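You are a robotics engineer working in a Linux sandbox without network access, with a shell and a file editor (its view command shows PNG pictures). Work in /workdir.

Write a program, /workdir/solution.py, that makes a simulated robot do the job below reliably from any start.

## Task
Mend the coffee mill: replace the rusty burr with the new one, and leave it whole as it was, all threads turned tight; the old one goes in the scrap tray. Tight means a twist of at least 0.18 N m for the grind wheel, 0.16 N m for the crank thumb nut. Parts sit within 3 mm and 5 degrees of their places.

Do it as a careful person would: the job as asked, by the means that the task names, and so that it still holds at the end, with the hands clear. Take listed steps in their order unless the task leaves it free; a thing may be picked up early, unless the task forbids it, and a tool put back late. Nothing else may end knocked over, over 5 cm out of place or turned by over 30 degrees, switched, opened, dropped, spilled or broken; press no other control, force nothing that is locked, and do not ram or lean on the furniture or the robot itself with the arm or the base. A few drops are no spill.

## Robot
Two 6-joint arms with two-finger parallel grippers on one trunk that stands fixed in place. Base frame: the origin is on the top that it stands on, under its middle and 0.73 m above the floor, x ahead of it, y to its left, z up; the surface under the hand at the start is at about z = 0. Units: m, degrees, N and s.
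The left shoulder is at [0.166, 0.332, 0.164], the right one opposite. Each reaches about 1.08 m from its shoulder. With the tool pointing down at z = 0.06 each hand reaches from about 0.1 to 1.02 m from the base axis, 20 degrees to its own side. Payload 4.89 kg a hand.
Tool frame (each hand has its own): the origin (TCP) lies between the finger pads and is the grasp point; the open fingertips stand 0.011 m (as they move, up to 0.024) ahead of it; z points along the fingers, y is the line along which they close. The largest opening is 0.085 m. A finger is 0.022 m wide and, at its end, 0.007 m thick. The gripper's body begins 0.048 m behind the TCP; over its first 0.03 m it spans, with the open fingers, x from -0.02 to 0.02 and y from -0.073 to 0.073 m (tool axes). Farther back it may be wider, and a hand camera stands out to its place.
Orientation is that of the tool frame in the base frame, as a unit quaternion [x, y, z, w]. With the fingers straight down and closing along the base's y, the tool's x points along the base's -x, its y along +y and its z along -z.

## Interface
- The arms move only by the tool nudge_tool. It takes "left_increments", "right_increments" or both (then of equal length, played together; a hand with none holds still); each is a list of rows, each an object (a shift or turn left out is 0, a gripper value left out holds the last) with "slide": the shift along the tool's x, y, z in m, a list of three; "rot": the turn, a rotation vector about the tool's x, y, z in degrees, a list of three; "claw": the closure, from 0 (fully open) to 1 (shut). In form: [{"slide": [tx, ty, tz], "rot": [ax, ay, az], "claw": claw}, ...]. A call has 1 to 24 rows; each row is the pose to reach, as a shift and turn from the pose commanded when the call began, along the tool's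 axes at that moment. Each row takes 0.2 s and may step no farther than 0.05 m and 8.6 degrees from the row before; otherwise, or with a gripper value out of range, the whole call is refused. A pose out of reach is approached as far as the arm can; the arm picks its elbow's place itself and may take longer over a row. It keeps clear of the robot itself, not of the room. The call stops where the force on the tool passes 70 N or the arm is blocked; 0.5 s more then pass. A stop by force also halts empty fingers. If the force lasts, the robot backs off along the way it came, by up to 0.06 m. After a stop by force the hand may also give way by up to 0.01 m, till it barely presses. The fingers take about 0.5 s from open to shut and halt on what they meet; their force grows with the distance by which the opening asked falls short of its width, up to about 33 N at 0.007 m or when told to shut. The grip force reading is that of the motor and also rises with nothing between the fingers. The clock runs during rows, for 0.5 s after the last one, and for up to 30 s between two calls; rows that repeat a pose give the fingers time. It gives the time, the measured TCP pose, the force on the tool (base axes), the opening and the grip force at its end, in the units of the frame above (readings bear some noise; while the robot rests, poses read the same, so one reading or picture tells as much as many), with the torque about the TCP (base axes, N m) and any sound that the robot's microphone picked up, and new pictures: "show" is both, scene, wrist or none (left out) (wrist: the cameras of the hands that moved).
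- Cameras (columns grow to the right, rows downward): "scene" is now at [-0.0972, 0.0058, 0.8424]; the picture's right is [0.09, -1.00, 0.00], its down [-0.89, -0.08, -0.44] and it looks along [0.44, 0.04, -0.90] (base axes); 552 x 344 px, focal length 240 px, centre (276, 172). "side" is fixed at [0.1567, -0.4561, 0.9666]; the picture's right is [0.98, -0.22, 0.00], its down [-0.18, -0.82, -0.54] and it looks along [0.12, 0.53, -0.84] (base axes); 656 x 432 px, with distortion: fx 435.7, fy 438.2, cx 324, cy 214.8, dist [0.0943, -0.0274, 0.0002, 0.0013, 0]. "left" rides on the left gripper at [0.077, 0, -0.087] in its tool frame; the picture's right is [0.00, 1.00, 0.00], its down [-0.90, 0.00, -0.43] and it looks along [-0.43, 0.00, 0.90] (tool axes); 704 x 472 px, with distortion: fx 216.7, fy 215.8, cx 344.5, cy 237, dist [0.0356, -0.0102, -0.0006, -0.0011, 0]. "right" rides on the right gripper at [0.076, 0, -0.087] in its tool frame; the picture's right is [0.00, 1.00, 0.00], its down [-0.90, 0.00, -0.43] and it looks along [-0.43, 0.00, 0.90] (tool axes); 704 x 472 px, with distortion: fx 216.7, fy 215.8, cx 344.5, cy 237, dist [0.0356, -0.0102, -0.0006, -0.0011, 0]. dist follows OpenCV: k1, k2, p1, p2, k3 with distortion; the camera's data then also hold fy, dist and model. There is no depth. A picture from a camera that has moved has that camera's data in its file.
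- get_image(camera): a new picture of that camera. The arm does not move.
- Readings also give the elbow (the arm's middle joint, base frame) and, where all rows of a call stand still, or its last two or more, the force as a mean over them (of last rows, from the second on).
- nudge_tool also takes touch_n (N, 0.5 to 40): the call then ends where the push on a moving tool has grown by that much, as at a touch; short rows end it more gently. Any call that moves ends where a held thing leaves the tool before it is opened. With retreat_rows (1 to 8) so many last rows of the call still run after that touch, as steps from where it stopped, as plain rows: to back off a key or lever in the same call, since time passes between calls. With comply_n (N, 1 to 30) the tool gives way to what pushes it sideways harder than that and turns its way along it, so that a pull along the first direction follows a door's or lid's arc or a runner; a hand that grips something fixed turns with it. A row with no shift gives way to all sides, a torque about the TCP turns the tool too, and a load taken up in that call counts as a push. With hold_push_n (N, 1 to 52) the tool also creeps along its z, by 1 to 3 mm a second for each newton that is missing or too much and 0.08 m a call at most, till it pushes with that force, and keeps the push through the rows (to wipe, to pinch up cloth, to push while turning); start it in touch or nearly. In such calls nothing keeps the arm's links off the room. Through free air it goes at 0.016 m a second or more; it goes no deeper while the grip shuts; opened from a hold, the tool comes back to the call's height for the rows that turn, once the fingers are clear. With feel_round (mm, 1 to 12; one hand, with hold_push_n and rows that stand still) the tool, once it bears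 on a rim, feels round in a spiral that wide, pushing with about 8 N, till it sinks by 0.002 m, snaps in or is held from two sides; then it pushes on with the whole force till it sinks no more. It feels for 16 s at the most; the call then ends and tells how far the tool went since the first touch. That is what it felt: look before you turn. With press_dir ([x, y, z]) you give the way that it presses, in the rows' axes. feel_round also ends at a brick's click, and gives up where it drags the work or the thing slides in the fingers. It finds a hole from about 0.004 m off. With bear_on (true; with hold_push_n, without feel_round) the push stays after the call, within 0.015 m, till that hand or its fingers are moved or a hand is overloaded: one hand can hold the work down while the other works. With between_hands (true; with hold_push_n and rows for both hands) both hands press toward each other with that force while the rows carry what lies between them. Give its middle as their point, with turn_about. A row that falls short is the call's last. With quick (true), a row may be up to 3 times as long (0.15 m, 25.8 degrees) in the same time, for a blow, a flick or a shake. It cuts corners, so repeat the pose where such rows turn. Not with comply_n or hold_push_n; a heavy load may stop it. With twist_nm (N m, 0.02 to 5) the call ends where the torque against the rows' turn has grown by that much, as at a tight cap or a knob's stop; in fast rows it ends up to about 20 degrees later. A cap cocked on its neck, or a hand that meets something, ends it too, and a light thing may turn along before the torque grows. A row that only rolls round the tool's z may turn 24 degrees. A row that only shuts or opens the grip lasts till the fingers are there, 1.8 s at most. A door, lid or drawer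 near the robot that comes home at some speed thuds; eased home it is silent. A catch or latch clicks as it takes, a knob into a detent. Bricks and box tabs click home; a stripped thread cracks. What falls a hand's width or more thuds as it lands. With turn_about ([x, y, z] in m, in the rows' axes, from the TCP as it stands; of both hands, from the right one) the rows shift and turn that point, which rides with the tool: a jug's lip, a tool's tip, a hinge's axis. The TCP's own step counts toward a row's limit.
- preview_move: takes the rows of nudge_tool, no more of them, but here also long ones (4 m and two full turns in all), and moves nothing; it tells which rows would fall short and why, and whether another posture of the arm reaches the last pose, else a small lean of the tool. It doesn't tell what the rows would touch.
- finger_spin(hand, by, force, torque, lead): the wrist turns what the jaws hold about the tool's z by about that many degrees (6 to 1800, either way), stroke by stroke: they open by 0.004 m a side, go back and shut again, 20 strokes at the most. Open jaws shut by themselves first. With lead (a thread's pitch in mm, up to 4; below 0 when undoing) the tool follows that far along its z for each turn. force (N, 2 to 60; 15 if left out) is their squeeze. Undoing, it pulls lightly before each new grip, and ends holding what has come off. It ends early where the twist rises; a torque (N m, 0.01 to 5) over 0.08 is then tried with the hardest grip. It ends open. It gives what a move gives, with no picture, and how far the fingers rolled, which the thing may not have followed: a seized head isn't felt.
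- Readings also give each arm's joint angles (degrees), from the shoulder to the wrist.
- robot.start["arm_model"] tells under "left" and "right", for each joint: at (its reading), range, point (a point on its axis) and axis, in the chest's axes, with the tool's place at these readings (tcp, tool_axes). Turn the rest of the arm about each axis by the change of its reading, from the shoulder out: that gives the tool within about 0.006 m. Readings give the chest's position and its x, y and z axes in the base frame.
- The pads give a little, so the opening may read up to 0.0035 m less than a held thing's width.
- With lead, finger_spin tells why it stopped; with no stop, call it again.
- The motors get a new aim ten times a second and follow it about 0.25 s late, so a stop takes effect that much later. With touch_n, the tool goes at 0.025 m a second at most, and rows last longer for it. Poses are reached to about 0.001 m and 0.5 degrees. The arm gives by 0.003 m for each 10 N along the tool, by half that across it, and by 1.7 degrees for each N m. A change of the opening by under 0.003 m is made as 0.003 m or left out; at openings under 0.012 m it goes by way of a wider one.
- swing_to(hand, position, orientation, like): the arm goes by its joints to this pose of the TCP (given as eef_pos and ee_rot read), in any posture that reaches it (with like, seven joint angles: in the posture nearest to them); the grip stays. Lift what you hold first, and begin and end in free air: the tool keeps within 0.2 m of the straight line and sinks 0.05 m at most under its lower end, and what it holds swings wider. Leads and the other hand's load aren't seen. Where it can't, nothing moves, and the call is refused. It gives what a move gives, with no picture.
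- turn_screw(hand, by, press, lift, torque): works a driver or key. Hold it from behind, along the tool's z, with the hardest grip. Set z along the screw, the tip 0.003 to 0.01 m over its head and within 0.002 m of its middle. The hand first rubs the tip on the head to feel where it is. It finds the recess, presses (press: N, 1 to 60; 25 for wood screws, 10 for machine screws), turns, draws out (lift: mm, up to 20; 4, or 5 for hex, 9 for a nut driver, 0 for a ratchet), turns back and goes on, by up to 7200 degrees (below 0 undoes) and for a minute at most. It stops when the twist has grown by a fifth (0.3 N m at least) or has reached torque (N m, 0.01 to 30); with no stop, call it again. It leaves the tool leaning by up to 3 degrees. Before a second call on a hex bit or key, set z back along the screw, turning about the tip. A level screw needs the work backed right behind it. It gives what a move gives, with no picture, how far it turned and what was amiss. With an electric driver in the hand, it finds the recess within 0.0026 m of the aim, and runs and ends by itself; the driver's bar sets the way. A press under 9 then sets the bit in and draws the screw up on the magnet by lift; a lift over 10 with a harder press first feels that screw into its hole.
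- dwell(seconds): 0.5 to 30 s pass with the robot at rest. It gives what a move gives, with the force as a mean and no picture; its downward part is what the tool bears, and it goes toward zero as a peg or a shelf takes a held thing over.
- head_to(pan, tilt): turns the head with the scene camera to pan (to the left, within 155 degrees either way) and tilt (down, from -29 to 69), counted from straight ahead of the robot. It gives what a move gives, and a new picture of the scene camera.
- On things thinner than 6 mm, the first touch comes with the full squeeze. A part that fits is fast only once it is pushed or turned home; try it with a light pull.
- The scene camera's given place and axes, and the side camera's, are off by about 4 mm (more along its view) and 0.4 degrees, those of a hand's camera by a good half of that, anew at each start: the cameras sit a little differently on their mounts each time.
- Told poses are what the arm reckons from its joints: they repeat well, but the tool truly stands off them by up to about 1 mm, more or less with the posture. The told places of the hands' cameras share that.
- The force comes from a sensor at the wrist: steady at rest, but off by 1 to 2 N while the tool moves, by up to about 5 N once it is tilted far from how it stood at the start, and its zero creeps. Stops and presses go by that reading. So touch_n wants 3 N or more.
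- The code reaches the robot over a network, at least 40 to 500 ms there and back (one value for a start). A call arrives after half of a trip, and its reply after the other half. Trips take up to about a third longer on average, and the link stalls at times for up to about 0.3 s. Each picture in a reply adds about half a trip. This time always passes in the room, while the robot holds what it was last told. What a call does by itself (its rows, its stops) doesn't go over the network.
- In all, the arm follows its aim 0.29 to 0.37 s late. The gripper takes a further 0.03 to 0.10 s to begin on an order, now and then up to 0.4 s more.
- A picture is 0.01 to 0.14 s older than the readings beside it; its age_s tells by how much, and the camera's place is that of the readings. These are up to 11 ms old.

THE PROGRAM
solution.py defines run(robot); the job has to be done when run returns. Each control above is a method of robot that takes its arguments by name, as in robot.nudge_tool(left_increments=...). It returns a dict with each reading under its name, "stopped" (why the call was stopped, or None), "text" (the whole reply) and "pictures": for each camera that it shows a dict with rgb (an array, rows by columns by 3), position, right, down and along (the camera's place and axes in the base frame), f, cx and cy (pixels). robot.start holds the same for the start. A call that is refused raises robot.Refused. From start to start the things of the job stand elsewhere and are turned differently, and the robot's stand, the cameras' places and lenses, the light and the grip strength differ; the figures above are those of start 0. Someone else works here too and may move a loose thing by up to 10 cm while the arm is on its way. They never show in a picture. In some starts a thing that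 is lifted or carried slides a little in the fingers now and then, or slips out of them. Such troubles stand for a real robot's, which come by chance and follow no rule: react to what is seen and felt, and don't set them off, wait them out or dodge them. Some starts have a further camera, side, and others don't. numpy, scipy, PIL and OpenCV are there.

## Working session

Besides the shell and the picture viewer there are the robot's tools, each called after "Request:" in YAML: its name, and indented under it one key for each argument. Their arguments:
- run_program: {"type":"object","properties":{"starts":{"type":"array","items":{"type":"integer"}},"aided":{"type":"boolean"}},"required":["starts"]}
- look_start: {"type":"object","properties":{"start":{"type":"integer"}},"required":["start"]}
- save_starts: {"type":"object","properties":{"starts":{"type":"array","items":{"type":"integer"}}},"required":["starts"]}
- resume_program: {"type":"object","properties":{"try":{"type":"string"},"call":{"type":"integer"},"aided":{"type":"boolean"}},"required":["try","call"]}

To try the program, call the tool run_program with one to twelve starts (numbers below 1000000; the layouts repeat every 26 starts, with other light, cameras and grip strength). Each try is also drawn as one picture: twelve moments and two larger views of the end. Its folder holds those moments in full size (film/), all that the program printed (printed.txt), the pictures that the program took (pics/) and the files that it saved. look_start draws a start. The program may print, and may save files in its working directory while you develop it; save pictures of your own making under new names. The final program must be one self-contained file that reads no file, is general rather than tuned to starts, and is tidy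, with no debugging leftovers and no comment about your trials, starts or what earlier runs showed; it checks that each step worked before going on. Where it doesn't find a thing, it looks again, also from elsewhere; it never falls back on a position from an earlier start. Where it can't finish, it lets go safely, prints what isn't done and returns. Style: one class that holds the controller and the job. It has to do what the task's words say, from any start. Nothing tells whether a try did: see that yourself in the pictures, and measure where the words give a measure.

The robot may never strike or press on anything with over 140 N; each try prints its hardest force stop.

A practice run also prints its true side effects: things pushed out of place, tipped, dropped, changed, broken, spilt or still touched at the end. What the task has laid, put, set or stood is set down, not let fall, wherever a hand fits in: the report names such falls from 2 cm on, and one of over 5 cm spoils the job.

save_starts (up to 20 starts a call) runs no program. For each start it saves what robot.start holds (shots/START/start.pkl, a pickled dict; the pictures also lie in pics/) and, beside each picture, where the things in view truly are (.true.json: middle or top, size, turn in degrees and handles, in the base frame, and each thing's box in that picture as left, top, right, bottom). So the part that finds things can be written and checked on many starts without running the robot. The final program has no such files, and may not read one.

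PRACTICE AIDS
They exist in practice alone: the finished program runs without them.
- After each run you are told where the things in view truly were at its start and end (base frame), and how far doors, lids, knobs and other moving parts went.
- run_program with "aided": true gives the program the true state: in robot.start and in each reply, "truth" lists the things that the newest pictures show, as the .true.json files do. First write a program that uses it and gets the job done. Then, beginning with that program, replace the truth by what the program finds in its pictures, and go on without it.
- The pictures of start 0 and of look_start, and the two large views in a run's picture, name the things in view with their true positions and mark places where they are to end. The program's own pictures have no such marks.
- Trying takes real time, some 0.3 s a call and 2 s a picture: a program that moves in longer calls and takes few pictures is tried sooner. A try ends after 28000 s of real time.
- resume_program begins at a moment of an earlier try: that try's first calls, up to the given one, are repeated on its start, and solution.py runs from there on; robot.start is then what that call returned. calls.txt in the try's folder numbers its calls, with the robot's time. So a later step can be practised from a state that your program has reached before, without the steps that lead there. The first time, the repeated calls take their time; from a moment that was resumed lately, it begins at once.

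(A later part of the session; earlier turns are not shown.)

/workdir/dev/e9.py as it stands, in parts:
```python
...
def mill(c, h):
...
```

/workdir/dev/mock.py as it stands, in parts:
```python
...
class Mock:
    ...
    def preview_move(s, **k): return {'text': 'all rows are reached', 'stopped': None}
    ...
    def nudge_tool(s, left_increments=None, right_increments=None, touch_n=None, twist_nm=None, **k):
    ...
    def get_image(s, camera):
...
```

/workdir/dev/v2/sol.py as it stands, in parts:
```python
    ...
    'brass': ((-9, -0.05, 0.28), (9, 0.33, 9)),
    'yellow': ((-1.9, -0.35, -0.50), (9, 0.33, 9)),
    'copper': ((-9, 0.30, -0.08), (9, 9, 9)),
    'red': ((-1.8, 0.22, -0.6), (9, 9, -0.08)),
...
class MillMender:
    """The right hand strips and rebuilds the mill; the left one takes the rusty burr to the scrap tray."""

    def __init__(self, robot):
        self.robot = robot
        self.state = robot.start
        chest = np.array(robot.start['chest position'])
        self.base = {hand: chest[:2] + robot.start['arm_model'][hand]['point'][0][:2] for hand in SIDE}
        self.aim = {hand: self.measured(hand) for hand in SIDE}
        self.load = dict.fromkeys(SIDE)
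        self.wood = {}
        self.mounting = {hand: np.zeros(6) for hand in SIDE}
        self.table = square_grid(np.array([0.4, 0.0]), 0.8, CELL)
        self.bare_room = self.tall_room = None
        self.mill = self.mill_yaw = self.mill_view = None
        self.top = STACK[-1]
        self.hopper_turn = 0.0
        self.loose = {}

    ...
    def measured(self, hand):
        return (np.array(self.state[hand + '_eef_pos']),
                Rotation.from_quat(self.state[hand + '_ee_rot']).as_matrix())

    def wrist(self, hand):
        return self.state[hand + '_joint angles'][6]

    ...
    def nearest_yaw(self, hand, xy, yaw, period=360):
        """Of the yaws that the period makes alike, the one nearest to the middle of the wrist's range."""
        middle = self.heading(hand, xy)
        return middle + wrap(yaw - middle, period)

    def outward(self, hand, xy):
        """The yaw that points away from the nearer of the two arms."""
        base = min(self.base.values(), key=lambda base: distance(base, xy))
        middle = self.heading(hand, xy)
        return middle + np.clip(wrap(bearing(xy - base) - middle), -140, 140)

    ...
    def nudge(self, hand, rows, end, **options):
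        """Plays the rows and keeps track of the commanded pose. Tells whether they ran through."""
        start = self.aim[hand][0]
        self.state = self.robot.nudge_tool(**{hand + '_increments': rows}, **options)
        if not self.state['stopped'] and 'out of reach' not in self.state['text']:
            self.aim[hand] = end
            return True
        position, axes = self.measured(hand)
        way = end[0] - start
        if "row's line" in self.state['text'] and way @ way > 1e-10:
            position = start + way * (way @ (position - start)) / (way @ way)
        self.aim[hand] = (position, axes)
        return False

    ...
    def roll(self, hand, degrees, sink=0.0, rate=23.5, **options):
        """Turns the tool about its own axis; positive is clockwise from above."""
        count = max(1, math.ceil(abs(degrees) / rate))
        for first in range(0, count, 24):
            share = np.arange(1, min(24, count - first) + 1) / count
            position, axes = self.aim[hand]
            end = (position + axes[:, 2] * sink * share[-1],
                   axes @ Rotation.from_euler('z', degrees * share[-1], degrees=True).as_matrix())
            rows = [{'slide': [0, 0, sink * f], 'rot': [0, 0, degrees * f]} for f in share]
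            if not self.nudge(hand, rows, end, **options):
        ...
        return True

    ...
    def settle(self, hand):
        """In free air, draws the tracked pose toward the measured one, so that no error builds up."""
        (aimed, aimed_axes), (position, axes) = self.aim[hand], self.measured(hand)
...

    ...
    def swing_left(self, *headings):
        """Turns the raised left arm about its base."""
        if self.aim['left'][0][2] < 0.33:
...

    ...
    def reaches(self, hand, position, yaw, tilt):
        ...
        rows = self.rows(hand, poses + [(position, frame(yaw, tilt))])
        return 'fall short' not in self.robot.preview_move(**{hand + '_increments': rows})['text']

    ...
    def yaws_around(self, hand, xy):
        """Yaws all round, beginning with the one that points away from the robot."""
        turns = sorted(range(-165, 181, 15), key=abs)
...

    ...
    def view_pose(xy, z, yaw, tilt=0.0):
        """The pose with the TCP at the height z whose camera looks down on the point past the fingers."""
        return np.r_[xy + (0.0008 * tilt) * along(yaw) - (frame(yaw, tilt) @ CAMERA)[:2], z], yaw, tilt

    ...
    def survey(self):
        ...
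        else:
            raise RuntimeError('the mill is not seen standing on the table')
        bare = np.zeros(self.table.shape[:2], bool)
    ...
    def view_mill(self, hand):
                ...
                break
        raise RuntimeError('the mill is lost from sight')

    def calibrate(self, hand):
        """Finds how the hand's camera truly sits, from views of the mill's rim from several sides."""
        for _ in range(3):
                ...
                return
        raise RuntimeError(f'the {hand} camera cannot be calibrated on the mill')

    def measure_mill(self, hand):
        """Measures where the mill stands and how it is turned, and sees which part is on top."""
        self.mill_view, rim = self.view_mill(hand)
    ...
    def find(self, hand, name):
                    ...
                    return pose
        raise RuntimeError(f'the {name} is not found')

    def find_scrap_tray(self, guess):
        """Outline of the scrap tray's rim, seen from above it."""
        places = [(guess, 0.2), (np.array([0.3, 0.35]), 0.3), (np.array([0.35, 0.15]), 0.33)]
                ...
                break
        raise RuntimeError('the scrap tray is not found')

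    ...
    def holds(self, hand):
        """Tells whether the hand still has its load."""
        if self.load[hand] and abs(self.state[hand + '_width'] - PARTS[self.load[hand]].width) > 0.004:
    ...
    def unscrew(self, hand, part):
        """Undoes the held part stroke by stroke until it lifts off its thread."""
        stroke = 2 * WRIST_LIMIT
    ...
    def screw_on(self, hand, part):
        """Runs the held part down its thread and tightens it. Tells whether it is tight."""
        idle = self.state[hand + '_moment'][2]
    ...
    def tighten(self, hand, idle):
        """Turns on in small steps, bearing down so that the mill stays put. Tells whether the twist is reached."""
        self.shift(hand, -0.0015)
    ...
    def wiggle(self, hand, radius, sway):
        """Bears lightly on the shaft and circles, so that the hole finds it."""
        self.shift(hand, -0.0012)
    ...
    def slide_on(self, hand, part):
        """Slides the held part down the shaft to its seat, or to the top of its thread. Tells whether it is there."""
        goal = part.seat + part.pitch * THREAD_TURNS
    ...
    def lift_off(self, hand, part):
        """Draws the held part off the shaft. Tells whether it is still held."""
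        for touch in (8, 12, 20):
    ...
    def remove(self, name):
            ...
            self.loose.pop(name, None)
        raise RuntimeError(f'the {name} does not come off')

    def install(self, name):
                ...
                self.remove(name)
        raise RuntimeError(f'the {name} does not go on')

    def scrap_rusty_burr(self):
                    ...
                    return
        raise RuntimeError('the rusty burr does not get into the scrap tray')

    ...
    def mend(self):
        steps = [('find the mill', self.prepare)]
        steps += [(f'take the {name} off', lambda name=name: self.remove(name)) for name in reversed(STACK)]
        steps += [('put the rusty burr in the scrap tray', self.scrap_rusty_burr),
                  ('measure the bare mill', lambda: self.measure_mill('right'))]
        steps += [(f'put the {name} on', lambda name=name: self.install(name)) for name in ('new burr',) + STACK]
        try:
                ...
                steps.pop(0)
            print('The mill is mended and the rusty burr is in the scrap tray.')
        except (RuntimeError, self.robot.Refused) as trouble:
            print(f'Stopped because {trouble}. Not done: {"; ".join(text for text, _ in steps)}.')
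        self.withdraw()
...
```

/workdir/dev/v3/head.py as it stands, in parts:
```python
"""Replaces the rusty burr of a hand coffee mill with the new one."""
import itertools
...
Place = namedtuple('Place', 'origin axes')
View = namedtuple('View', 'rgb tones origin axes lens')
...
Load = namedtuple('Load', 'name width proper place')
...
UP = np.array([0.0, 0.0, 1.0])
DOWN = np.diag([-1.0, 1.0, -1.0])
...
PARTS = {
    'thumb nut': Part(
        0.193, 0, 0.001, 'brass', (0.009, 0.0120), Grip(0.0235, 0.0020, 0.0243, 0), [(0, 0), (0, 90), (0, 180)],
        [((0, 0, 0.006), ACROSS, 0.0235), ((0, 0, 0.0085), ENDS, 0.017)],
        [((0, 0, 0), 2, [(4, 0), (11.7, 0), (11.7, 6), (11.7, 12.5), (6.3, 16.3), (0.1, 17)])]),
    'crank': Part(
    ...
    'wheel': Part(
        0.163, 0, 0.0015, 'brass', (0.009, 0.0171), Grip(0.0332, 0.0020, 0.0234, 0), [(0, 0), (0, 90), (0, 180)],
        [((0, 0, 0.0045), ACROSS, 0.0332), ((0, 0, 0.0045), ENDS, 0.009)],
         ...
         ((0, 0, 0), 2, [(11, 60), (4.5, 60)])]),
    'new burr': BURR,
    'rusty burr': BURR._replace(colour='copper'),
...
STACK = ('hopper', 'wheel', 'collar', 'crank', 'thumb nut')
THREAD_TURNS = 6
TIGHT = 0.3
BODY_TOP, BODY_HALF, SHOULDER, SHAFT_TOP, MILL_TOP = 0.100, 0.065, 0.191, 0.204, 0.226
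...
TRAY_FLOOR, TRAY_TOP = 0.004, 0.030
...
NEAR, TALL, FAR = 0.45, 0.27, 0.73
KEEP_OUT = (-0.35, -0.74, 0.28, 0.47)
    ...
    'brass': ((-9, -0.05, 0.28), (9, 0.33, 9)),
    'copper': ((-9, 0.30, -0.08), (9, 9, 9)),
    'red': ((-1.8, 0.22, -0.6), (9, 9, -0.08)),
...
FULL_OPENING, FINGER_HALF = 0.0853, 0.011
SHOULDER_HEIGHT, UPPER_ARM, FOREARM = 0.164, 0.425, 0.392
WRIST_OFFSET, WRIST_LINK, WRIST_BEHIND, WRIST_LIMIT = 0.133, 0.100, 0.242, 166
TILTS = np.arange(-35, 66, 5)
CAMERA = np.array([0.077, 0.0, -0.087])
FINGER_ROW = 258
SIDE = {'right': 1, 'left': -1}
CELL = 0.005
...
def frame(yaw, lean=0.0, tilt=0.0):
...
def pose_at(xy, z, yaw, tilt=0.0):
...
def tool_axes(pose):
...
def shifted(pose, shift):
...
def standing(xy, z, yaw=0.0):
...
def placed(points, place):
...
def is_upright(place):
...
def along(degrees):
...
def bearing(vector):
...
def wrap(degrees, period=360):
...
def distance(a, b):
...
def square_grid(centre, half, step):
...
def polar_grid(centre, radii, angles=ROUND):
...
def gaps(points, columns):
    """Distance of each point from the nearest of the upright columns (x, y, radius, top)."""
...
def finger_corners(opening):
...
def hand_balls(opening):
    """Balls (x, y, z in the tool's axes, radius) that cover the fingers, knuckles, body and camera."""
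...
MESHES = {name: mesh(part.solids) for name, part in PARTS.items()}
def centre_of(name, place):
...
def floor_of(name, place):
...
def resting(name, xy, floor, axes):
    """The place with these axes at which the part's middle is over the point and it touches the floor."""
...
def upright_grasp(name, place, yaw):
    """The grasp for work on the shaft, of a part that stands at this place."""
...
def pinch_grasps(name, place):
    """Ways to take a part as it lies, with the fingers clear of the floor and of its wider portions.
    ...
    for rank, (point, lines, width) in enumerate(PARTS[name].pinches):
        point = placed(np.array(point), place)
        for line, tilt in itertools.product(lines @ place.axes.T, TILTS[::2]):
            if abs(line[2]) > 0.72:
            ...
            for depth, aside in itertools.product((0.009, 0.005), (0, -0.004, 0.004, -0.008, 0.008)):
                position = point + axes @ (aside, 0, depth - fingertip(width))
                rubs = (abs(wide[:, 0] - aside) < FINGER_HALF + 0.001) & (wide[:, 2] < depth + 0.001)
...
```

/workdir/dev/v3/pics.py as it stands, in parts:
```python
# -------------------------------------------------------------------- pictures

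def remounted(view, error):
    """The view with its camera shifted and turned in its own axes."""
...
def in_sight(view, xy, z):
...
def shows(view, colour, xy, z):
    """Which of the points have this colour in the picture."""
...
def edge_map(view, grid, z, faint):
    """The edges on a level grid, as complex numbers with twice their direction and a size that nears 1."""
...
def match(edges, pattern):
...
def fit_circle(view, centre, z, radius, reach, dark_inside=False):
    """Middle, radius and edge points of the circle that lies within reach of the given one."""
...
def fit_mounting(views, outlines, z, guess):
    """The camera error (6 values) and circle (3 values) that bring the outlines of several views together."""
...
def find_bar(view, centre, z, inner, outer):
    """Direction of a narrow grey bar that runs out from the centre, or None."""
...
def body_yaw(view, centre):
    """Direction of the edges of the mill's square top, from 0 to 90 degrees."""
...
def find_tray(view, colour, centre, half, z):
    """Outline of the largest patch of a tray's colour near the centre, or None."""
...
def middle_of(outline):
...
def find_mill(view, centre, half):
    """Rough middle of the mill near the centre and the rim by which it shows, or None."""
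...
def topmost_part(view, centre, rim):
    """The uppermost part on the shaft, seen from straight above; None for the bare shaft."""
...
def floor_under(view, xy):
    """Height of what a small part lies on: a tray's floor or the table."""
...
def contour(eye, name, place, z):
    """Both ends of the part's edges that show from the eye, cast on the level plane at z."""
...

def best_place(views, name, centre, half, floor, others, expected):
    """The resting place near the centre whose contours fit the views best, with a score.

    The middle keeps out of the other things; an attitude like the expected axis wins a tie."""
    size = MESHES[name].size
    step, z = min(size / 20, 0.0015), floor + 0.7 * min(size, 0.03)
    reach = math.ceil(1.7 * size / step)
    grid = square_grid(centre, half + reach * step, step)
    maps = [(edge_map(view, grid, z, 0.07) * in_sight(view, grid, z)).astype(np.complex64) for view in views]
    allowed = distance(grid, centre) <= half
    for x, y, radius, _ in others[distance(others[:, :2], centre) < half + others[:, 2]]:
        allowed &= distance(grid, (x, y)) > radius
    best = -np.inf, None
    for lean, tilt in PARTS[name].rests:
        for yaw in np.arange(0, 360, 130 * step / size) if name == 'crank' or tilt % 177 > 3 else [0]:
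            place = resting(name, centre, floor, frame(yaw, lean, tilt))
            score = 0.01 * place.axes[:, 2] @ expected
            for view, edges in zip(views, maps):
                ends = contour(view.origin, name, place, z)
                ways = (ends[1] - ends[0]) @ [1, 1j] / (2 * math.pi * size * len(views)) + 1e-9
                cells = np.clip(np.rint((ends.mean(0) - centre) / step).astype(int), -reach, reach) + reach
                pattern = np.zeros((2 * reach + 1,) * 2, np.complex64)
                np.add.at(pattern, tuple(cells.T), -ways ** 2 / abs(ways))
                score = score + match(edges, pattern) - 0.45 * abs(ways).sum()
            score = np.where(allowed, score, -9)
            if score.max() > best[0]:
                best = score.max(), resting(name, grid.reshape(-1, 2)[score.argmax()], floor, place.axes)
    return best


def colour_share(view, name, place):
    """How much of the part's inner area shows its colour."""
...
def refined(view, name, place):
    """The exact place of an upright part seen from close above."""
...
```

```bash
cd /workdir/dev/v3 && python - <<'EOF'
s=open('head.py').read()
s=s.replace("""        point = placed(np.array(point), place)
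""","""        point = placed(point + 0.003 * place.axes[2, 2] * UP, place)
""")
s=s.replace("0.163, 0, 0.0015, 'brass',","0.163, 0, 0.0015, 'yellow',")
s=s.replace("""    'copper': ((-9, 0.30""","""    'yellow': ((-1.9, -0.35, -0.50), (9, 0.33, 9)),
    'copper': ((-9, 0.30""")
open('head.py','w').write(s)
s=open('pics.py').read()
a=s.index('def best_place'); b=s.index('def colour_share')
s=s[:a]+'''def best_place(views, name, centre, half, floor, others, expected):
    """The resting place near the centre whose contours fit the views best, and the share of them that is seen.

    The part's middle keeps out of the other things' columns; an axis like the expected one wins a tie."""
    size = MESHES[name].size
    step, z = min(size / 20, 0.0015), floor + 0.7 * min(size, 0.03)
    reach = math.ceil(1.7 * size / step)
    grid = square_grid(centre, half + reach * step, step)
    maps = [(edge_map(view, grid, z, 0.06) * in_sight(view, grid, z)).astype(np.complex64) for view in views]
    allowed = distance(grid, centre) <= half
    for x, y, radius, _ in others[distance(others[:, :2], centre) < half + others[:, 2]]:
        allowed &= distance(grid, (x, y)) > radius
    found = []
    for lean, tilt in PARTS[name].rests:
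        for yaw in np.arange(0, 360, 130 * step / size) if name == 'crank' or 0 < tilt < 170 else [0]:
            place = resting(name, centre, floor, frame(yaw, lean, tilt))
            seen = length = 0
            for view, edges in zip(views, maps):
                ends = contour(view.origin, name, place, z)
                ways = (ends[1] - ends[0]) @ [1, 1j] / (2 * math.pi * size * len(views)) + 1e-9
                cells = np.clip(np.rint((ends.mean(0) - centre) / step).astype(int), -reach, reach) + reach
                pattern = np.zeros((2 * reach + 1,) * 2, np.complex64)
                np.add.at(pattern, tuple(cells.T), -ways ** 2 / abs(ways))
                seen, length = seen + allowed * match(edges, pattern), length + abs(ways).sum()
            found.append((seen.max() - 0.42 * length + 0.01 * place.axes[:, 2] @ expected, seen.max() / length,
                          grid.reshape(-1, 2)[seen.argmax()], place.axes))
    _, share, xy, axes = max(found, key=lambda fit: fit[0])
    return resting(name, xy, floor, axes), share


'''+s[b:]
open('pics.py','w').write(s)
EOF
cat > body.py <<'EOF'
class MillMender:
    """The right hand strips and rebuilds the mill; the left one takes the rusty burr to the scrap tray."""

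    def __init__(self, robot):
        self.robot = robot
        self.state = robot.start
        chest = np.array(robot.start['chest position'])
        self.base = {hand: chest[:2] + robot.start['arm_model'][hand]['point'][0][:2] for hand in SIDE}
        self.aim = {hand: self.measured(hand) for hand in SIDE}
        self.load = dict.fromkeys(SIDE)
        self.wood = {}
        self.mounting = {hand: np.zeros(6) for hand in SIDE}
        self.table = square_grid(np.array([0.4, 0.0]), 0.8, CELL)
        self.bare_room = self.table_room = None
        self.mill = self.mill_yaw = self.mill_view = None
        self.top = STACK[-1]
        self.hopper_turn = 0.0
        self.loose = {}
        self.lost = {}
        self.chance = np.random.default_rng(0)

    # ---------------------------------------------------------------- arms

    def measured(self, hand):
        return Place(np.array(self.state[hand + '_eef_pos']), Rotation.from_quat(self.state[hand + '_ee_rot']).as_matrix())

    def wrist(self, hand):
        return self.state[hand + '_joint angles'][6]

    def pose(self, hand):
        """The commanded pose; its yaw counts the wrist's turns."""
        yaw, lean, tilt = Rotation.from_matrix(self.aim[hand].axes @ DOWN).as_euler('ZXY', degrees=True)
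        rough = SIDE[hand] * (self.state[hand + '_joint angles'][0] - self.wrist(hand))
        return np.r_[self.aim[hand].origin, rough + wrap(yaw - rough), lean, tilt]

    def heading(self, hand, xy):
        """The direction of the arm with its wrist over this point: the yaw in the middle of the wrist's range."""
        reach = xy[:2] - self.base[hand]
        skew = math.degrees(math.asin(min(WRIST_OFFSET / np.linalg.norm(reach), 0.9)))
        return bearing(reach) - SIDE[hand] * skew

    def nearest_yaw(self, hand, xy, yaw, period=360):
        """Of the yaws that the period makes alike, the one nearest to the middle of the wrist's range."""
        middle = self.heading(hand, xy)
        return middle + wrap(yaw - middle, period)

    def outward(self, hand, xy):
        """The yaw that points away from the nearer of the two arms."""
        base = min(self.base.values(), key=lambda base: distance(base, xy))
        middle = self.heading(hand, xy)
        return middle + np.clip(wrap(bearing(xy - base) - middle), -140, 140)

    def yaws_around(self, hand, xy):
        """Yaws all round, beginning with the one that points away from the robot."""
        turns = sorted(range(-165, 181, 15), key=abs)
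        return [self.nearest_yaw(hand, xy, self.outward(hand, xy) + turn) for turn in turns]

    def rows(self, hand, poses):
        start, axes = self.aim[hand]
        return [{'slide': ((pose[:3] - start) @ axes).tolist(),
                 'rot': Rotation.from_matrix(axes.T @ tool_axes(pose)).as_rotvec(degrees=True).tolist()}
                for pose in poses]

    def nudge(self, hand, rows, **options):
        """Plays the rows and keeps track of the commanded pose. Tells whether they ran through."""
        start, axes = self.aim[hand]
        way = axes @ rows[-1].get('slide', np.zeros(3))
        self.state = self.robot.nudge_tool(**{hand + '_increments': rows}, **options)
        if not self.state['stopped'] and 'out of reach' not in self.state['text']:
            turn = Rotation.from_rotvec(rows[-1].get('rot', np.zeros(3)), degrees=True)
            self.aim[hand] = Place(start + way, axes @ turn.as_matrix())
            return True
        position, axes = self.measured(hand)
        if "row's line" in self.state['text'] and way @ way > 1e-10:
            position = start + way * (way @ (position - start)) / (way @ way)
        self.aim[hand] = Place(position, axes)
        return False

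    def move(self, hand, *goals, step=0.04, opening=None, **options):
        """Moves through these poses in straight lines. Tells whether the hand got to the last."""
        poses = [self.pose(hand)]
        for goal in goals:
            change = goal - poses[-1]
            count = max(1, math.ceil(np.linalg.norm(change[:3]) / step), math.ceil(abs(change[3:]).sum() / 8.3))
            poses += list(np.linspace(poses[-1], goal, count + 1)[1:])
        for first in range(1, len(poses), 21):
            rows = self.rows(hand, poses[first:first + 21])
            if opening is not None:
                rows[0]['claw'] = 1 - opening / FULL_OPENING
            if not self.nudge(hand, rows, **options):
                return False
        return True

    def rise(self, hand, height, **options):
        return self.move(hand, shifted(self.pose(hand), height * UP), **options)

    def roll(self, hand, degrees, sink=0.0, rate=23.5, **options):
        """Turns the tool about its own axis; positive is clockwise from above."""
        count = max(1, math.ceil(abs(degrees) / rate))
        for first in range(0, count, 24):
            shares = np.arange(1, min(24, count - first) + 1) / count
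            if not self.nudge(hand, [{'slide': [0, 0, sink * f], 'rot': [0, 0, degrees * f]} for f in shares], **options):
                return False
        return True

    def jaws(self, hand, opening):
        self.nudge(hand, [{'claw': 1 - min(opening / FULL_OPENING, 1)}])

    def settle(self, hand):
        """In free air, draws the tracked pose toward the measured one, so that no error builds up."""
        (aimed, aimed_axes), (position, axes) = self.aim[hand], self.measured(hand)
        error = Rotation.from_matrix(aimed_axes.T @ axes).as_rotvec()
        self.aim[hand] = Place(aimed + 0.4 * (position - aimed), aimed_axes @ Rotation.from_rotvec(0.4 * error).as_matrix())

    def arc(self, hand, start, goal):
        """Poses from start to goal, with the wrist going round the arm's base."""
        ends = []
        for pose in (start, goal):
            reach = pose[:2] - WRIST_BEHIND * tool_axes(pose)[:2, 2] - self.base[hand]
            ends.append(np.r_[np.linalg.norm(reach), bearing(reach), pose[2:]])
        count = math.ceil(max(distance(start[:3], goal[:3]) / 0.034, abs(goal - start)[3:].sum() / 7.5, 1))
        poses = np.linspace(*ends, count + 1)
        for pose in poses:
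            pose[:2] = self.base[hand] + pose[0] * along(pose[1]) + WRIST_BEHIND * tool_axes(pose)[:2, 2]
        return poses

    def route(self, hand, goal, opening=0.06):
        """The crossing to above the goal, at the lowest height that is clear."""
        start, things, routes = self.pose(hand), self.obstacles(), []
        for top in np.arange(0.08, 0.35, 0.02) if self.mill_yaw is not None else [0.32]:
            poses = self.arc(hand, *(shifted(pose, max(0, top - pose[2]) * UP) for pose in (start, goal)))
            gap = min(self.clearance(hand, pose, things, opening) for pose in poses[1:-1:2]) if len(poses) > 2 else 1
            routes.append((min(gap, 0.014) - 0.02 * top, poses))
            if gap > 0.014:
                break
        return max(routes, key=lambda route: route[0])[1]

    def travel(self, hand, goal, opening=None):
        """Goes up, across and down. Tells whether the hand got there."""
        poses = self.route(hand, goal, max(opening or 0, self.state[hand + '_width']))
        done = poses[0][2] < self.pose(hand)[2] + 0.002 or self.move(hand, poses[0])
        done = done and self.move(hand, *poses[1:], step=0.046, opening=opening)
        done = done and (poses[-1][2] < goal[2] + 0.0005 or self.move(hand, goal, step=0.022))
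        self.settle(hand)
        return done

    def rest_pose(self, hand, heading, reach, z):
        return pose_at(self.base[hand] + reach * along(heading) + WRIST_OFFSET * along(heading + SIDE[hand] * 90), z, heading)

    def swing_left(self, *headings):
        """Turns the raised left arm about its base."""
        if self.pose('left')[2] < 0.33:
            self.rise('left', 0.34 - self.pose('left')[2])
        for heading in headings:
            pose = self.rest_pose('left', heading, 0.40, 0.42)
            self.state = self.robot.swing_to(
                hand='left', position=pose[:3].tolist(), orientation=Rotation.from_matrix(tool_axes(pose)).as_quat().tolist(),
                like=[-heading, -5, 0, 85, 80, 90, 0])
            self.aim['left'] = self.measured('left')

    # ---------------------------------------------------------------- room to move

    def seat(self, name):
        return standing(self.mill, PARTS[name].seat, self.mill_yaw + self.hopper_turn * (name == 'hopper'))

    def mounted(self):
        """The parts on the shaft, from the lowest."""
        return ['new burr', *STACK[:STACK.index(self.top) + 1]] if self.top in STACK else [self.top] * bool(self.top)

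    def obstacles(self, skip=None):
        """Upright columns (x, y, radius, top) that cover the mill and the parts that no hand holds."""
        if self.mill_yaw is None:
            return np.array([KEEP_OUT])
        body = self.mill + square_grid(0, BODY_HALF - 0.007, 0.0116).reshape(-1, 2) @ frame(self.mill_yaw)[:2, :2].T
        columns = [KEEP_OUT, (*self.mill, 0.006, SHAFT_TOP), (*(self.mill + 0.078 * along(self.mill_yaw - 90)), 0.012, 0.04)]
        columns += [(*xy, 0.0085, BODY_TOP + 0.002) for xy in body]
        held = [load.name for load in self.load.values() if load]
        for name, place in [(name, self.seat(name)) for name in self.mounted()] + list(self.loose.items()):
            if name != skip and name not in held:
                columns += [(x, y, 0.003, z) for x, y, z in placed(MESHES[name].points, place)]
        return np.array(columns)

    def room_at(self, room, xy):
        cells = np.clip(np.rint((xy - self.table[0, 0]) / CELL).astype(int), 0, len(room) - 1)
        return room[cells[..., 0], cells[..., 1]]

    def arm_balls(self, hand, pose):
        """Balls (x, y, z, radius) that cover the arm from shoulder to wrist, or None if the pose is out of range."""
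        ahead = tool_axes(pose)[:, 2]
        wrist = pose[:3] - WRIST_BEHIND * ahead
        heading = self.heading(hand, wrist)
        left = np.r_[along(heading + 90), 0]
        link = np.cross(ahead, left)
        joint, offset = wrist - WRIST_LINK * link / np.linalg.norm(link), SIDE[hand] * WRIST_OFFSET * left
        shoulder = np.r_[self.base[hand], SHOULDER_HEIGHT]
        span = joint - offset - shoulder
        length = np.linalg.norm(span)
        if not 0.17 < length < 0.8 or distance(wrist[:2], self.base[hand]) < 0.26 or abs(pose[3] - heading) > WRIST_LIMIT + 8:
            return None
        part = (UPPER_ARM ** 2 - FOREARM ** 2 + length ** 2) / (2 * length)
        elbow = shoulder + (part * span + math.sqrt(UPPER_ARM ** 2 - part ** 2) * np.cross(span, left)) / length
        centres = np.r_[np.linspace(shoulder, elbow, 6) + offset, np.linspace(elbow, joint - offset, 7), [joint, wrist]]
        return np.c_[centres, np.full(len(centres), 0.057)]

    def clearance(self, hand, pose, things, opening):
        """The least gap between the arm, hand and load at this pose and the things round them."""
        arm = self.arm_balls(hand, pose)
        if arm is None:
            return -1.0
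        tool, balls = Place(pose[:3], tool_axes(pose)), hand_balls(opening)
        if self.load[hand]:
            points = placed(MESHES[self.load[hand].name].points[::3], self.load[hand].place)
            balls = np.r_[balls, np.c_[points, np.full(len(points), 0.003)]]
        balls = np.r_[np.c_[placed(balls[:, :3], tool), balls[:, 3]], arm[-3:]]
        x, under, radius = balls[:, 0], balls[:, 2] - balls[:, 3], balls[:, 3]
        tall = np.maximum(NEAR - x, self.room_at(self.table_room, balls[:, :2]) if self.mill is not None else 0) - radius
        balls = np.r_[balls, arm]
        return min((gaps(balls[:, :3], things) - balls[:, 3]).min(), under[radius > 0.015].min(),
                   np.maximum(tall, under - TALL).min(), (FAR - x - radius).min() + 0.02)

    def reaches(self, hand, pose):
        """Tells whether the arm can get to this pose without meeting the robot or the end of a joint."""
        poses = self.route(hand, pose)
        rows = self.rows(hand, [*poses[::math.ceil(len(poses) / 8)], poses[-1], pose])
        return 'fall short' not in self.robot.preview_move(**{hand + '_increments': rows})['text']

    def easiest(self, hand, poses, opening, skip=None):
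        """Of poses in order of liking, the number of the first in reach with ample room, else of the roomiest.

        None if the hand fits nowhere."""
        things, tight, refused = self.obstacles(skip), [], 0
        for number, pose in enumerate(poses):
            gap = self.clearance(hand, pose, things, opening)
            if gap > 0.001:
                gap = min(gap, self.clearance(hand, shifted(pose, max(0, 0.27 - pose[2]) * UP), things, opening) + 0.01)
            if gap > 0.008 and refused < 15:
                if self.reaches(hand, pose):
                    return number
                refused += 1
            elif gap > 0.001:
                tight.append((-min(gap, 0.008), number))
        return next((number for _, number in sorted(tight)[:15] if self.reaches(hand, poses[number])), None)

    def carried(self, hand, pose):
        """The place of the hand's load with the tool at this pose."""
        origin, axes = self.load[hand].place
        return Place(pose[:3] + tool_axes(pose) @ origin, tool_axes(pose) @ axes)

    def hovering(self, hand, xy, z, yaw, tilt):
        """The pose at which the load's middle is over the point, and nothing of it or the fingers under z."""
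        name, pose = self.load[hand].name, pose_at((0, 0), 0, yaw, tilt)
        place = self.carried(hand, pose)
        lowest = min(floor_of(name, place), (finger_corners(self.load[hand].width) @ tool_axes(pose)[2]).min())
        return shifted(pose, np.r_[xy - centre_of(name, place), z - lowest])

    def free_spot(self, hand):
        """A pose that holds the load as upright as can be, a little above a bare place on the table."""
        load = self.load[hand]
        size = MESHES[load.name].size + 0.015 * (not load.proper)
        tilt = max(TILTS, key=lambda tilt: self.carried(hand, pose_at((0, 0), 0, 0, tilt)).axes[2, 2] - 1e-5 * abs(tilt))
        spots = self.table[::2, ::2].reshape(-1, 2)
        bare, table = self.room_at(self.bare_room, spots), self.room_at(self.table_room, spots)
        spots, bare, table = (values[bare > size + 0.005] for values in (spots, bare, table))
        gap = np.minimum(bare - size - 0.015, table - 0.07 - size / 2)
        for x, y, radius, top in self.obstacles()[1:]:
            gap = np.minimum(gap, distance(spots, (x, y)) - radius - size - 0.01 - min(top, 0.06))
        reach = distance(spots, self.base[hand]) + 0.002 * max(tilt - 30, 0)
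        score = (np.minimum(gap, 0.03) + 0.15 * np.minimum(table, 0.17)
                 - 0.06 * distance(spots, self.mill) - 0.3 * np.maximum(0, abs(reach - 0.48) - 0.1))
        poses = []
        for spot in spots[np.argsort(-score)[:500]]:
            disc = polar_grid(spot, np.linspace(0, size + 0.01, 5))
            if (in_sight(self.mill_view, disc, 0) & ~shows(self.mill_view, 'wood', disc, 0)).mean() < 0.04:
                poses += [self.hovering(hand, spot, 0.002, self.heading(hand, spot) + turn, tilt)
                          for turn in ((0,) if load.proper else (0, -45, 45, -90, 90))]
        number = self.easiest(hand, poses, load.width + 0.015)
        if number is None:
            raise RuntimeError(f'there is no room for the {load.name} on the table')
        return shifted(poses[number], 0.018 * UP)

    # ---------------------------------------------------------------- looking

    def look(self, hand):
        picture = self.robot.get_image(camera=hand)['pictures'][hand]
        rgb = picture['rgb'].astype(np.float32)
        red, green, blue = cv2.split(np.log(cv2.GaussianBlur(rgb, (0, 0), 0.8) + 6))
        tones = cv2.merge([green, red - green, green - blue])
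        if hand not in self.wood:
            scene = tones[:FINGER_ROW]
            self.wood[hand] = np.median(scene[(scene[..., 0] > 3.5) & (scene[..., 2] > 0.15)], 0)
        axes = np.array([picture['right'], picture['down'], picture['along']]).T
        lens = (picture['f'], picture['fy'], picture['cx'], picture['cy'], *picture['dist'])
        view = View(rgb, tones - self.wood[hand], np.array(picture['position']), axes, lens)
        return remounted(view, self.mounting[hand])

    @staticmethod
    def view_pose(xy, z, yaw, tilt=0.0):
        """The pose with the TCP at the height z whose camera looks down on the point past the fingers."""
        pose = pose_at(xy + (0.0008 * tilt) * along(yaw), z, yaw, tilt)
        return shifted(pose, -(tool_axes(pose) @ CAMERA) * (1, 1, 0))

    def look_from(self, hand, pose):
        self.travel(hand, pose, opening=None if self.load[hand] else 0.06)
        return self.look(hand)

    def look_from_any(self, hand, poses):
        """The view from the first of the poses that has room, or None."""
        number = self.easiest(hand, poses, 0.06)
        return None if number is None else self.look_from(hand, poses[number])

    def look_down(self, hand, xy, z):
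        """Looks down on a point from whichever side has room, at this height or higher."""
        return self.look_from_any(hand, [self.view_pose(xy, z + extra, yaw, tilt) for extra in (0, 0.05, 0.1, 0.16)
                                         for yaw in self.yaws_around(hand, xy) for tilt in (0, 30)])

    def survey(self):
        """Finds the mill and the new burr's tray, and maps the table and where it is bare."""
        spots = [np.array(xy) for xy in ((0.42, -0.34), (0.38, 0.12), (0.24, -0.04))]
        views = [self.look_from('right', self.view_pose(xy, 0.40, 0.0)) for xy in spots]
        for view in reversed(views):
            found = find_mill(view, np.array([0.3, 0.0]), 0.4)
            if found:
                break
        else:
            raise RuntimeError('the mill is not seen standing on the table')
        bare = np.zeros(self.table.shape[:2], bool)
        table = distance(self.table, found[0]) < 0.11
        for view in views:
            seen = in_sight(view, self.table, 0)
            wood = (seen & shows(view, 'wood', self.table, 0)).astype(np.uint8)
            bare |= cv2.morphologyEx(wood, cv2.MORPH_OPEN, np.ones((5, 5))) > 0
            for colour in ('blue', 'red'):
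                tray = find_tray(view, colour, np.array([0.3, 0.0]), 0.6, 0.01)
                if tray is not None:
                    table |= distance(self.table, middle_of(tray)) < 0.1
                    if colour == 'blue':
                        self.loose['new burr'] = standing(middle_of(tray), TRAY_FLOOR)
        table = cv2.morphologyEx((bare | table).astype(np.uint8), cv2.MORPH_CLOSE, np.ones((9, 9)))
        self.bare_room, self.table_room = (CELL * cv2.distanceTransform(mask.astype(np.uint8), cv2.DIST_L2, 5)
                                           for mask in (bare, table))
        self.mill = found[0]

    def view_mill(self, hand):
        """Brings the camera straight above the mill. Returns the view and the rim by which the mill shows."""
        places = [(self.mill, 0.26), (self.mill, 0.36), (np.array([0.26, -0.1]), 0.4), (np.array([0.3, 0.1]), 0.4)]
        for _ in range(8):
            xy, z = places.pop(0)
            view = self.look_from(hand, self.view_pose(xy, z, self.outward(hand, xy)))
            found = find_mill(view, xy, 0.3 if z > 0.3 else 0.12)
            if found:
                self.mill = fit_circle(view, found[0], *found[1], 0.004, True)[0]
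                if z < 0.3 and distance(self.mill, xy) < 0.012:
                    return view, found[1]
                places.insert(0, (self.mill, 0.26))
            elif not places:
                break
        raise RuntimeError('the mill is lost from sight')

    def calibrate(self, hand):
        """Finds how the hand's camera truly sits, from views of the mill's rim from several sides."""
        for _ in range(3):
            view, (z, radius) = self.view_mill(hand)
            yaw = self.outward(hand, self.mill)
            poses = [self.view_pose(self.mill, 0.33, yaw), self.view_pose(self.mill, 0.26, yaw, 30)]
            poses += [pose_at(self.mill, 0.26, side)
                      for side in sorted((self.nearest_yaw(hand, self.mill, yaw + turn) for turn in (-120, 120)),
                                         key=lambda side: abs(side - yaw))]
            views = [view] + [self.look_from(hand, pose) for pose in poses]
            guess = np.r_[np.zeros(6), self.mill, radius]
            for reach in (0.005, 0.002):
                fits = [fit_circle(remounted(view, guess), guess[6:8], z, guess[8], reach, True) for view in views]
                guess = fit_mounting(views, [points for _, _, points in fits], z, guess)
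            if all(distance(xy, guess[6:8]) < 0.0008 and len(points) > 30 for xy, _, points in fits):
                self.mounting[hand] = guess[:6]
                return
        raise RuntimeError(f'the {hand} camera cannot be calibrated on the mill')

    def measure_mill(self, hand):
        """Measures where the mill stands and how it is turned, and sees which part is on top."""
        self.mill_view, rim = self.view_mill(hand)
        self.top = topmost_part(self.mill_view, self.mill, rim)
        if self.mill_yaw is None:
            self.mill_yaw = find_bar(self.mill_view, self.mill, 0.19, 0.052, 0.068) or 0.0
        self.mill_yaw += wrap(body_yaw(self.mill_view, self.mill) - self.mill_yaw, 90)
        self.loose.pop(self.top, None)
        self.lost.pop(self.top, None)

    def strays(self, hand, view, name):
        """Spots on the table where something of about the part's size shows that is not accounted for."""
        grid, size = square_grid(view.origin[:2], 0.36, 0.002), MESHES[name].size
        z = 0.7 * min(size, 0.03)
        odd = in_sight(view, grid, z) & (self.room_at(self.table_room, grid) > 0.012)
        odd &= ~shows(view, 'wood', grid, z) & ~shows(view, 'blue', grid, z) & ~shows(view, 'red', grid, z)
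        things = self.obstacles()[1:]
        for x, y, radius, top in things:
            ends = [view.origin[:2] + ((x, y) - view.origin[:2]) * (view.origin[2] - z) / (view.origin[2] - height)
                    for height in (0, min(top, view.origin[2] - 0.05))]
            cells = [np.rint((end - grid[0, 0]) / 0.002).astype(int)[::-1].tolist() for end in ends]
            odd = cv2.line(odd.astype(np.uint8), *cells, 0, round((radius + 0.005) / 0.001))
        cover = cv2.GaussianBlur(odd.astype(np.float32), (0, 0), 0.5 * size / 0.002)
        peaks = (cover == cv2.dilate(cover, np.ones((round(size / 0.001) + 9,) * 2))) & (cover > 0.08)
        return [(xy, floor_under(view, xy)) for xy in grid[peaks]]

    def inspect(self, hand, name, xy, floor, half, expected):
        """Looks closely at a spot from above and from both sides. Returns the part's place there, or None."""
        size = MESHES[name].size
        for _ in range(3):
            views = [self.look_down(hand, xy, floor + 0.088 + 0.5 * size)]
            if views[0] is None:
                return None
            above = self.pose(hand)
            for side in (1, -1):
                views.append(self.look_from_any(hand, [
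                    shifted(above, np.r_[side * aside * along(above[3] + 90), extra])
                    for extra, aside in ((0, 0.07), (0.05, 0.08), (0, 0.04), (0.1, 0.09), (0.16, 0.1))]))
            views = [view for view in views if view is not None]
            others = self.obstacles()
            place, share = best_place(views, name, xy, half, floor, others[others[:, 3] > floor + 0.008], expected)
            if share < 0.36 or max(colour_share(view, name, place) for view in views) < 0.25:
                return None
            if distance(centre_of(name, place), xy) < 0.018:
                return refined(views[0], name, place) if is_upright(place) else place
            xy, half = centre_of(name, place), 0.02
        return None

    def find(self, hand, name):
        """The place of a loose part, or None: looks where it was left, around there, on the mill and all over the table."""
        place = self.loose.pop(name, None)
        last = centre_of(name, place) if place else self.lost.pop(name, self.base[hand] + (0.2, 0.1 * SIDE[hand]))
        place = place and self.inspect(hand, name, last, floor_of(name, place), 0.035, place.axes[:, 2])
        around = [*(self.mill + 0.15 * along(np.arange(0, 360, 90))),
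                  *(SIDE[hand] * np.array([SIDE[hand] * x, y]) for x in (0.2, 0.45) for y in (-0.45, -0.2, 0.05, 0.25))]
        tried = []
        for number, spot in enumerate([last] + sorted(around, key=lambda spot: distance(spot, last))):
            view = None if place or len(tried) > 24 else self.look_down(hand, spot, 0.26)
            for xy, floor in sorted(self.strays(hand, view, name), key=lambda stray: distance(stray[0], last))[:4] if view else []:
                if not place and all(distance(xy, other) > 0.02 for other in tried):
                    tried.append(xy)
                    place = self.inspect(hand, name, xy, floor, 0.035, np.zeros(3))
            if not place and number == 0:
                place = self.inspect(hand, name, self.mill, BODY_TOP + 0.002, 0.08, np.zeros(3))
        if place:
            self.loose[name] = place
        else:
            self.lost[name] = last
        return place

    def find_scrap_tray(self, guess):
        """Outline of the scrap tray's rim, seen from above it."""
        places = [(guess, 0.2), (np.array([0.3, 0.35]), 0.3), (np.array([0.35, 0.15]), 0.33)]
        for _ in range(6):
            xy, z = places.pop(0)
            yaw = self.outward('left', xy)
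            view = self.look_from('left', self.view_pose(xy + 0.07 * along(yaw), z, yaw, 30))
            outline = find_tray(view, 'red', xy, 0.3, TRAY_TOP)
            if outline is not None:
                if distance(middle_of(outline), xy) < 0.03:
                    return outline
                places.insert(0, (middle_of(outline), 0.2))
            elif not places:
                break
        raise RuntimeError('the scrap tray is not found')

    # ---------------------------------------------------------------- handling

    def bottom(self, hand):
        """The measured height of the underside of an upright load."""
        return placed(self.load[hand].place.origin, self.measured(hand))[2]

    def lower(self, hand, bottom, step=0.001, touch=5):
        """Moves an upright load straight down or up to this height. Tells whether nothing was touched."""
        return self.rise(hand, bottom - self.carried(hand, self.pose(hand)).origin[2], step=step, touch_n=touch)

    def holds(self, hand):
        """Tells whether the hand still has its load."""
        load = self.load[hand]
        if load and abs(self.state[hand + '_width'] - load.width) > 0.004:
            self.lost[load.name] = centre_of(load.name, self.carried(hand, self.pose(hand)))
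            self.load[hand] = None
        return self.load[hand] is not None

    def take(self, hand, name, place, grasp):
        """Comes down on the part and shuts the fingers on it. Tells whether it is held."""
        axes = tool_axes(grasp.pose)
        near = shifted(grasp.pose, -0.022 * axes[:, 2])
        on_mill = distance(grasp.pose[:2], self.mill) < 0.03
        above = shifted(near, max(0, SHAFT_TOP + 0.036 - near[2]) * on_mill * UP)
        if not self.travel(hand, above, grasp.width + 0.015):
            return False
        goals = [near, grasp.pose] if above[2] > near[2] else [grasp.pose]
        if self.move(hand, *goals, step=0.004, touch_n=6) or distance(self.measured(hand).origin, grasp.pose[:3]) < 0.0022:
            self.jaws(hand, 0)
            if abs(self.state[hand + '_width'] - grasp.width) < 0.003:
                held = Place((place.origin - grasp.pose[:3]) @ axes, axes.T @ place.axes)
                self.load[hand] = Load(name, self.state[hand + '_width'], grasp.proper, held)
                self.loose.pop(name, None)
                return True
        self.let_go(hand, grasp.width, above[2])
        return False

    def let_go(self, hand, width, height=0.0):
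        """Opens the fingers a little wider than this, draws them back, and rises to at least this height."""
        self.jaws(hand, width + 0.013)
        self.load[hand] = None
        back = shifted(self.pose(hand), -0.03 * self.aim[hand].axes[:, 2])
        self.move(hand, back, *[shifted(back, (height - back[2]) * UP)] * (height > back[2]), step=0.015)
        self.settle(hand)

    def set_down(self, hand, pose):
        """Carries the load to this pose and lowers it till it rests. Tells whether it got there."""
        load = self.load[hand]
        there = self.travel(hand, pose)
        if not self.holds(hand):
            return False
        if not there:
            raise RuntimeError(f'the way is blocked for the {load.name}')
        self.rise(hand, -0.032, step=0.002, touch_n=4)
        rests = self.holds(hand)
        if rests:
            place = self.carried(hand, pose)
            floor = TRAY_FLOOR * (self.room_at(self.bare_room, centre_of(load.name, place)) == 0)
            self.loose[load.name] = resting(load.name, centre_of(load.name, place), floor, place.axes)
        self.let_go(hand, load.width)
        return rests

    def lay_aside(self, hand):
        """Puts the load on the table, upright if the grasp allows. Tells whether it got there."""
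        return self.set_down(hand, self.free_spot(hand))

    def grasps(self, hand, name, place):
        """Ways to take a loose part, in order of liking."""
        part, xy, part_yaw = PARTS[name], place.origin[:2], bearing(place.axes[:, 0])
        yaws = self.yaws_around(hand, xy) if is_upright(place) else []
        if yaws and part.period > 90:
            yaw = self.nearest_yaw(hand, xy, part_yaw, 180)
            yaws = [yaw, self.nearest_yaw(hand, xy, yaw + 180)]
        if name == 'crank':
            yaws = [yaw for yaw in yaws if abs(wrap(self.mill_yaw + yaw - part_yaw - self.heading(hand, self.mill))) < 150]
        yield [upright_grasp(name, place, yaw) for yaw in yaws]
        pinches = sorted(pinch_grasps(name, place), key=lambda pinch: pinch[0] + self.chance.uniform(0, 6))
        for _, grasp in pinches:
            grasp.pose[3] = self.nearest_yaw(hand, grasp.pose[:2] - WRIST_BEHIND * tool_axes(grasp.pose)[:2, 2], grasp.pose[3])
        for _, alike in itertools.groupby(pinches, key=lambda pinch: pinch[1].width):
            yield [grasp for _, grasp in alike]

    def pick_up(self, hand, name):
        """Takes a loose part whose place is known, as it lies. Tells whether it is in the hand."""
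        place = self.loose[name]
        for grasps in self.grasps(hand, name, place):
            number = self.easiest(hand, [grasp.pose for grasp in grasps], grasps[0].width + 0.015, name) if grasps else None
            if number is not None:
                if self.take(hand, name, place, grasps[number]):
                    self.rise(hand, 0.03, step=0.015)
                return self.holds(hand)
        raise RuntimeError(f'the hand cannot get at the {name}')

    # ---------------------------------------------------------------- work on the shaft

    def unscrew(self, hand):
        """Undoes the held part stroke by stroke until it lifts off its thread."""
        load, stroke = self.load[hand], 2 * WRIST_LIMIT
        for turned in range(stroke, 360 * (THREAD_TURNS + 4), stroke):
            self.roll(hand, -stroke, -PARTS[load.name].pitch * stroke / 360)
            if turned > 360 * THREAD_TURNS + 60:
                before = self.pose(hand)
                if self.rise(hand, 0.006, step=0.002, touch_n=3):
                    return
                self.move(hand, before, step=0.002)
            self.jaws(hand, load.width + 0.012)
            self.roll(hand, WRIST_LIMIT - self.wrist(hand))
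            self.jaws(hand, 0)
        raise RuntimeError(f'the {load.name} does not come off its thread')

    def screw_on(self, hand):
        """Runs the held part down its thread and tightens it. Tells whether it is tight."""
        width, pitch = self.load[hand].width, PARTS[self.load[hand].name].pitch
        idle = self.state[hand + '_moment'][2]
        self.rise(hand, -0.001)
        turned = 0
        while turned < 360 * (THREAD_TURNS + 3) and self.holds(hand):
            start = self.wrist(hand)
            room = WRIST_LIMIT - start
            quick = min(room, max(0, 360 * THREAD_TURNS - 90 - turned))
            slow = room - quick
            free = quick < 1 or self.roll(hand, quick, pitch * quick / 360, 20, twist_nm=0.15)
            free = free and (slow < 1 or self.roll(hand, slow, pitch * slow / 360, 6, twist_nm=0.12))
            turned += self.wrist(hand) - start
            if not free and self.tighten(hand, idle):
                return turned > 360 * (THREAD_TURNS - 1)
            self.jaws(hand, width + 0.012)
            self.roll(hand, -WRIST_LIMIT - self.wrist(hand))
            idle = self.state[hand + '_moment'][2]
            self.jaws(hand, 0)
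        return False

    def tighten(self, hand, idle):
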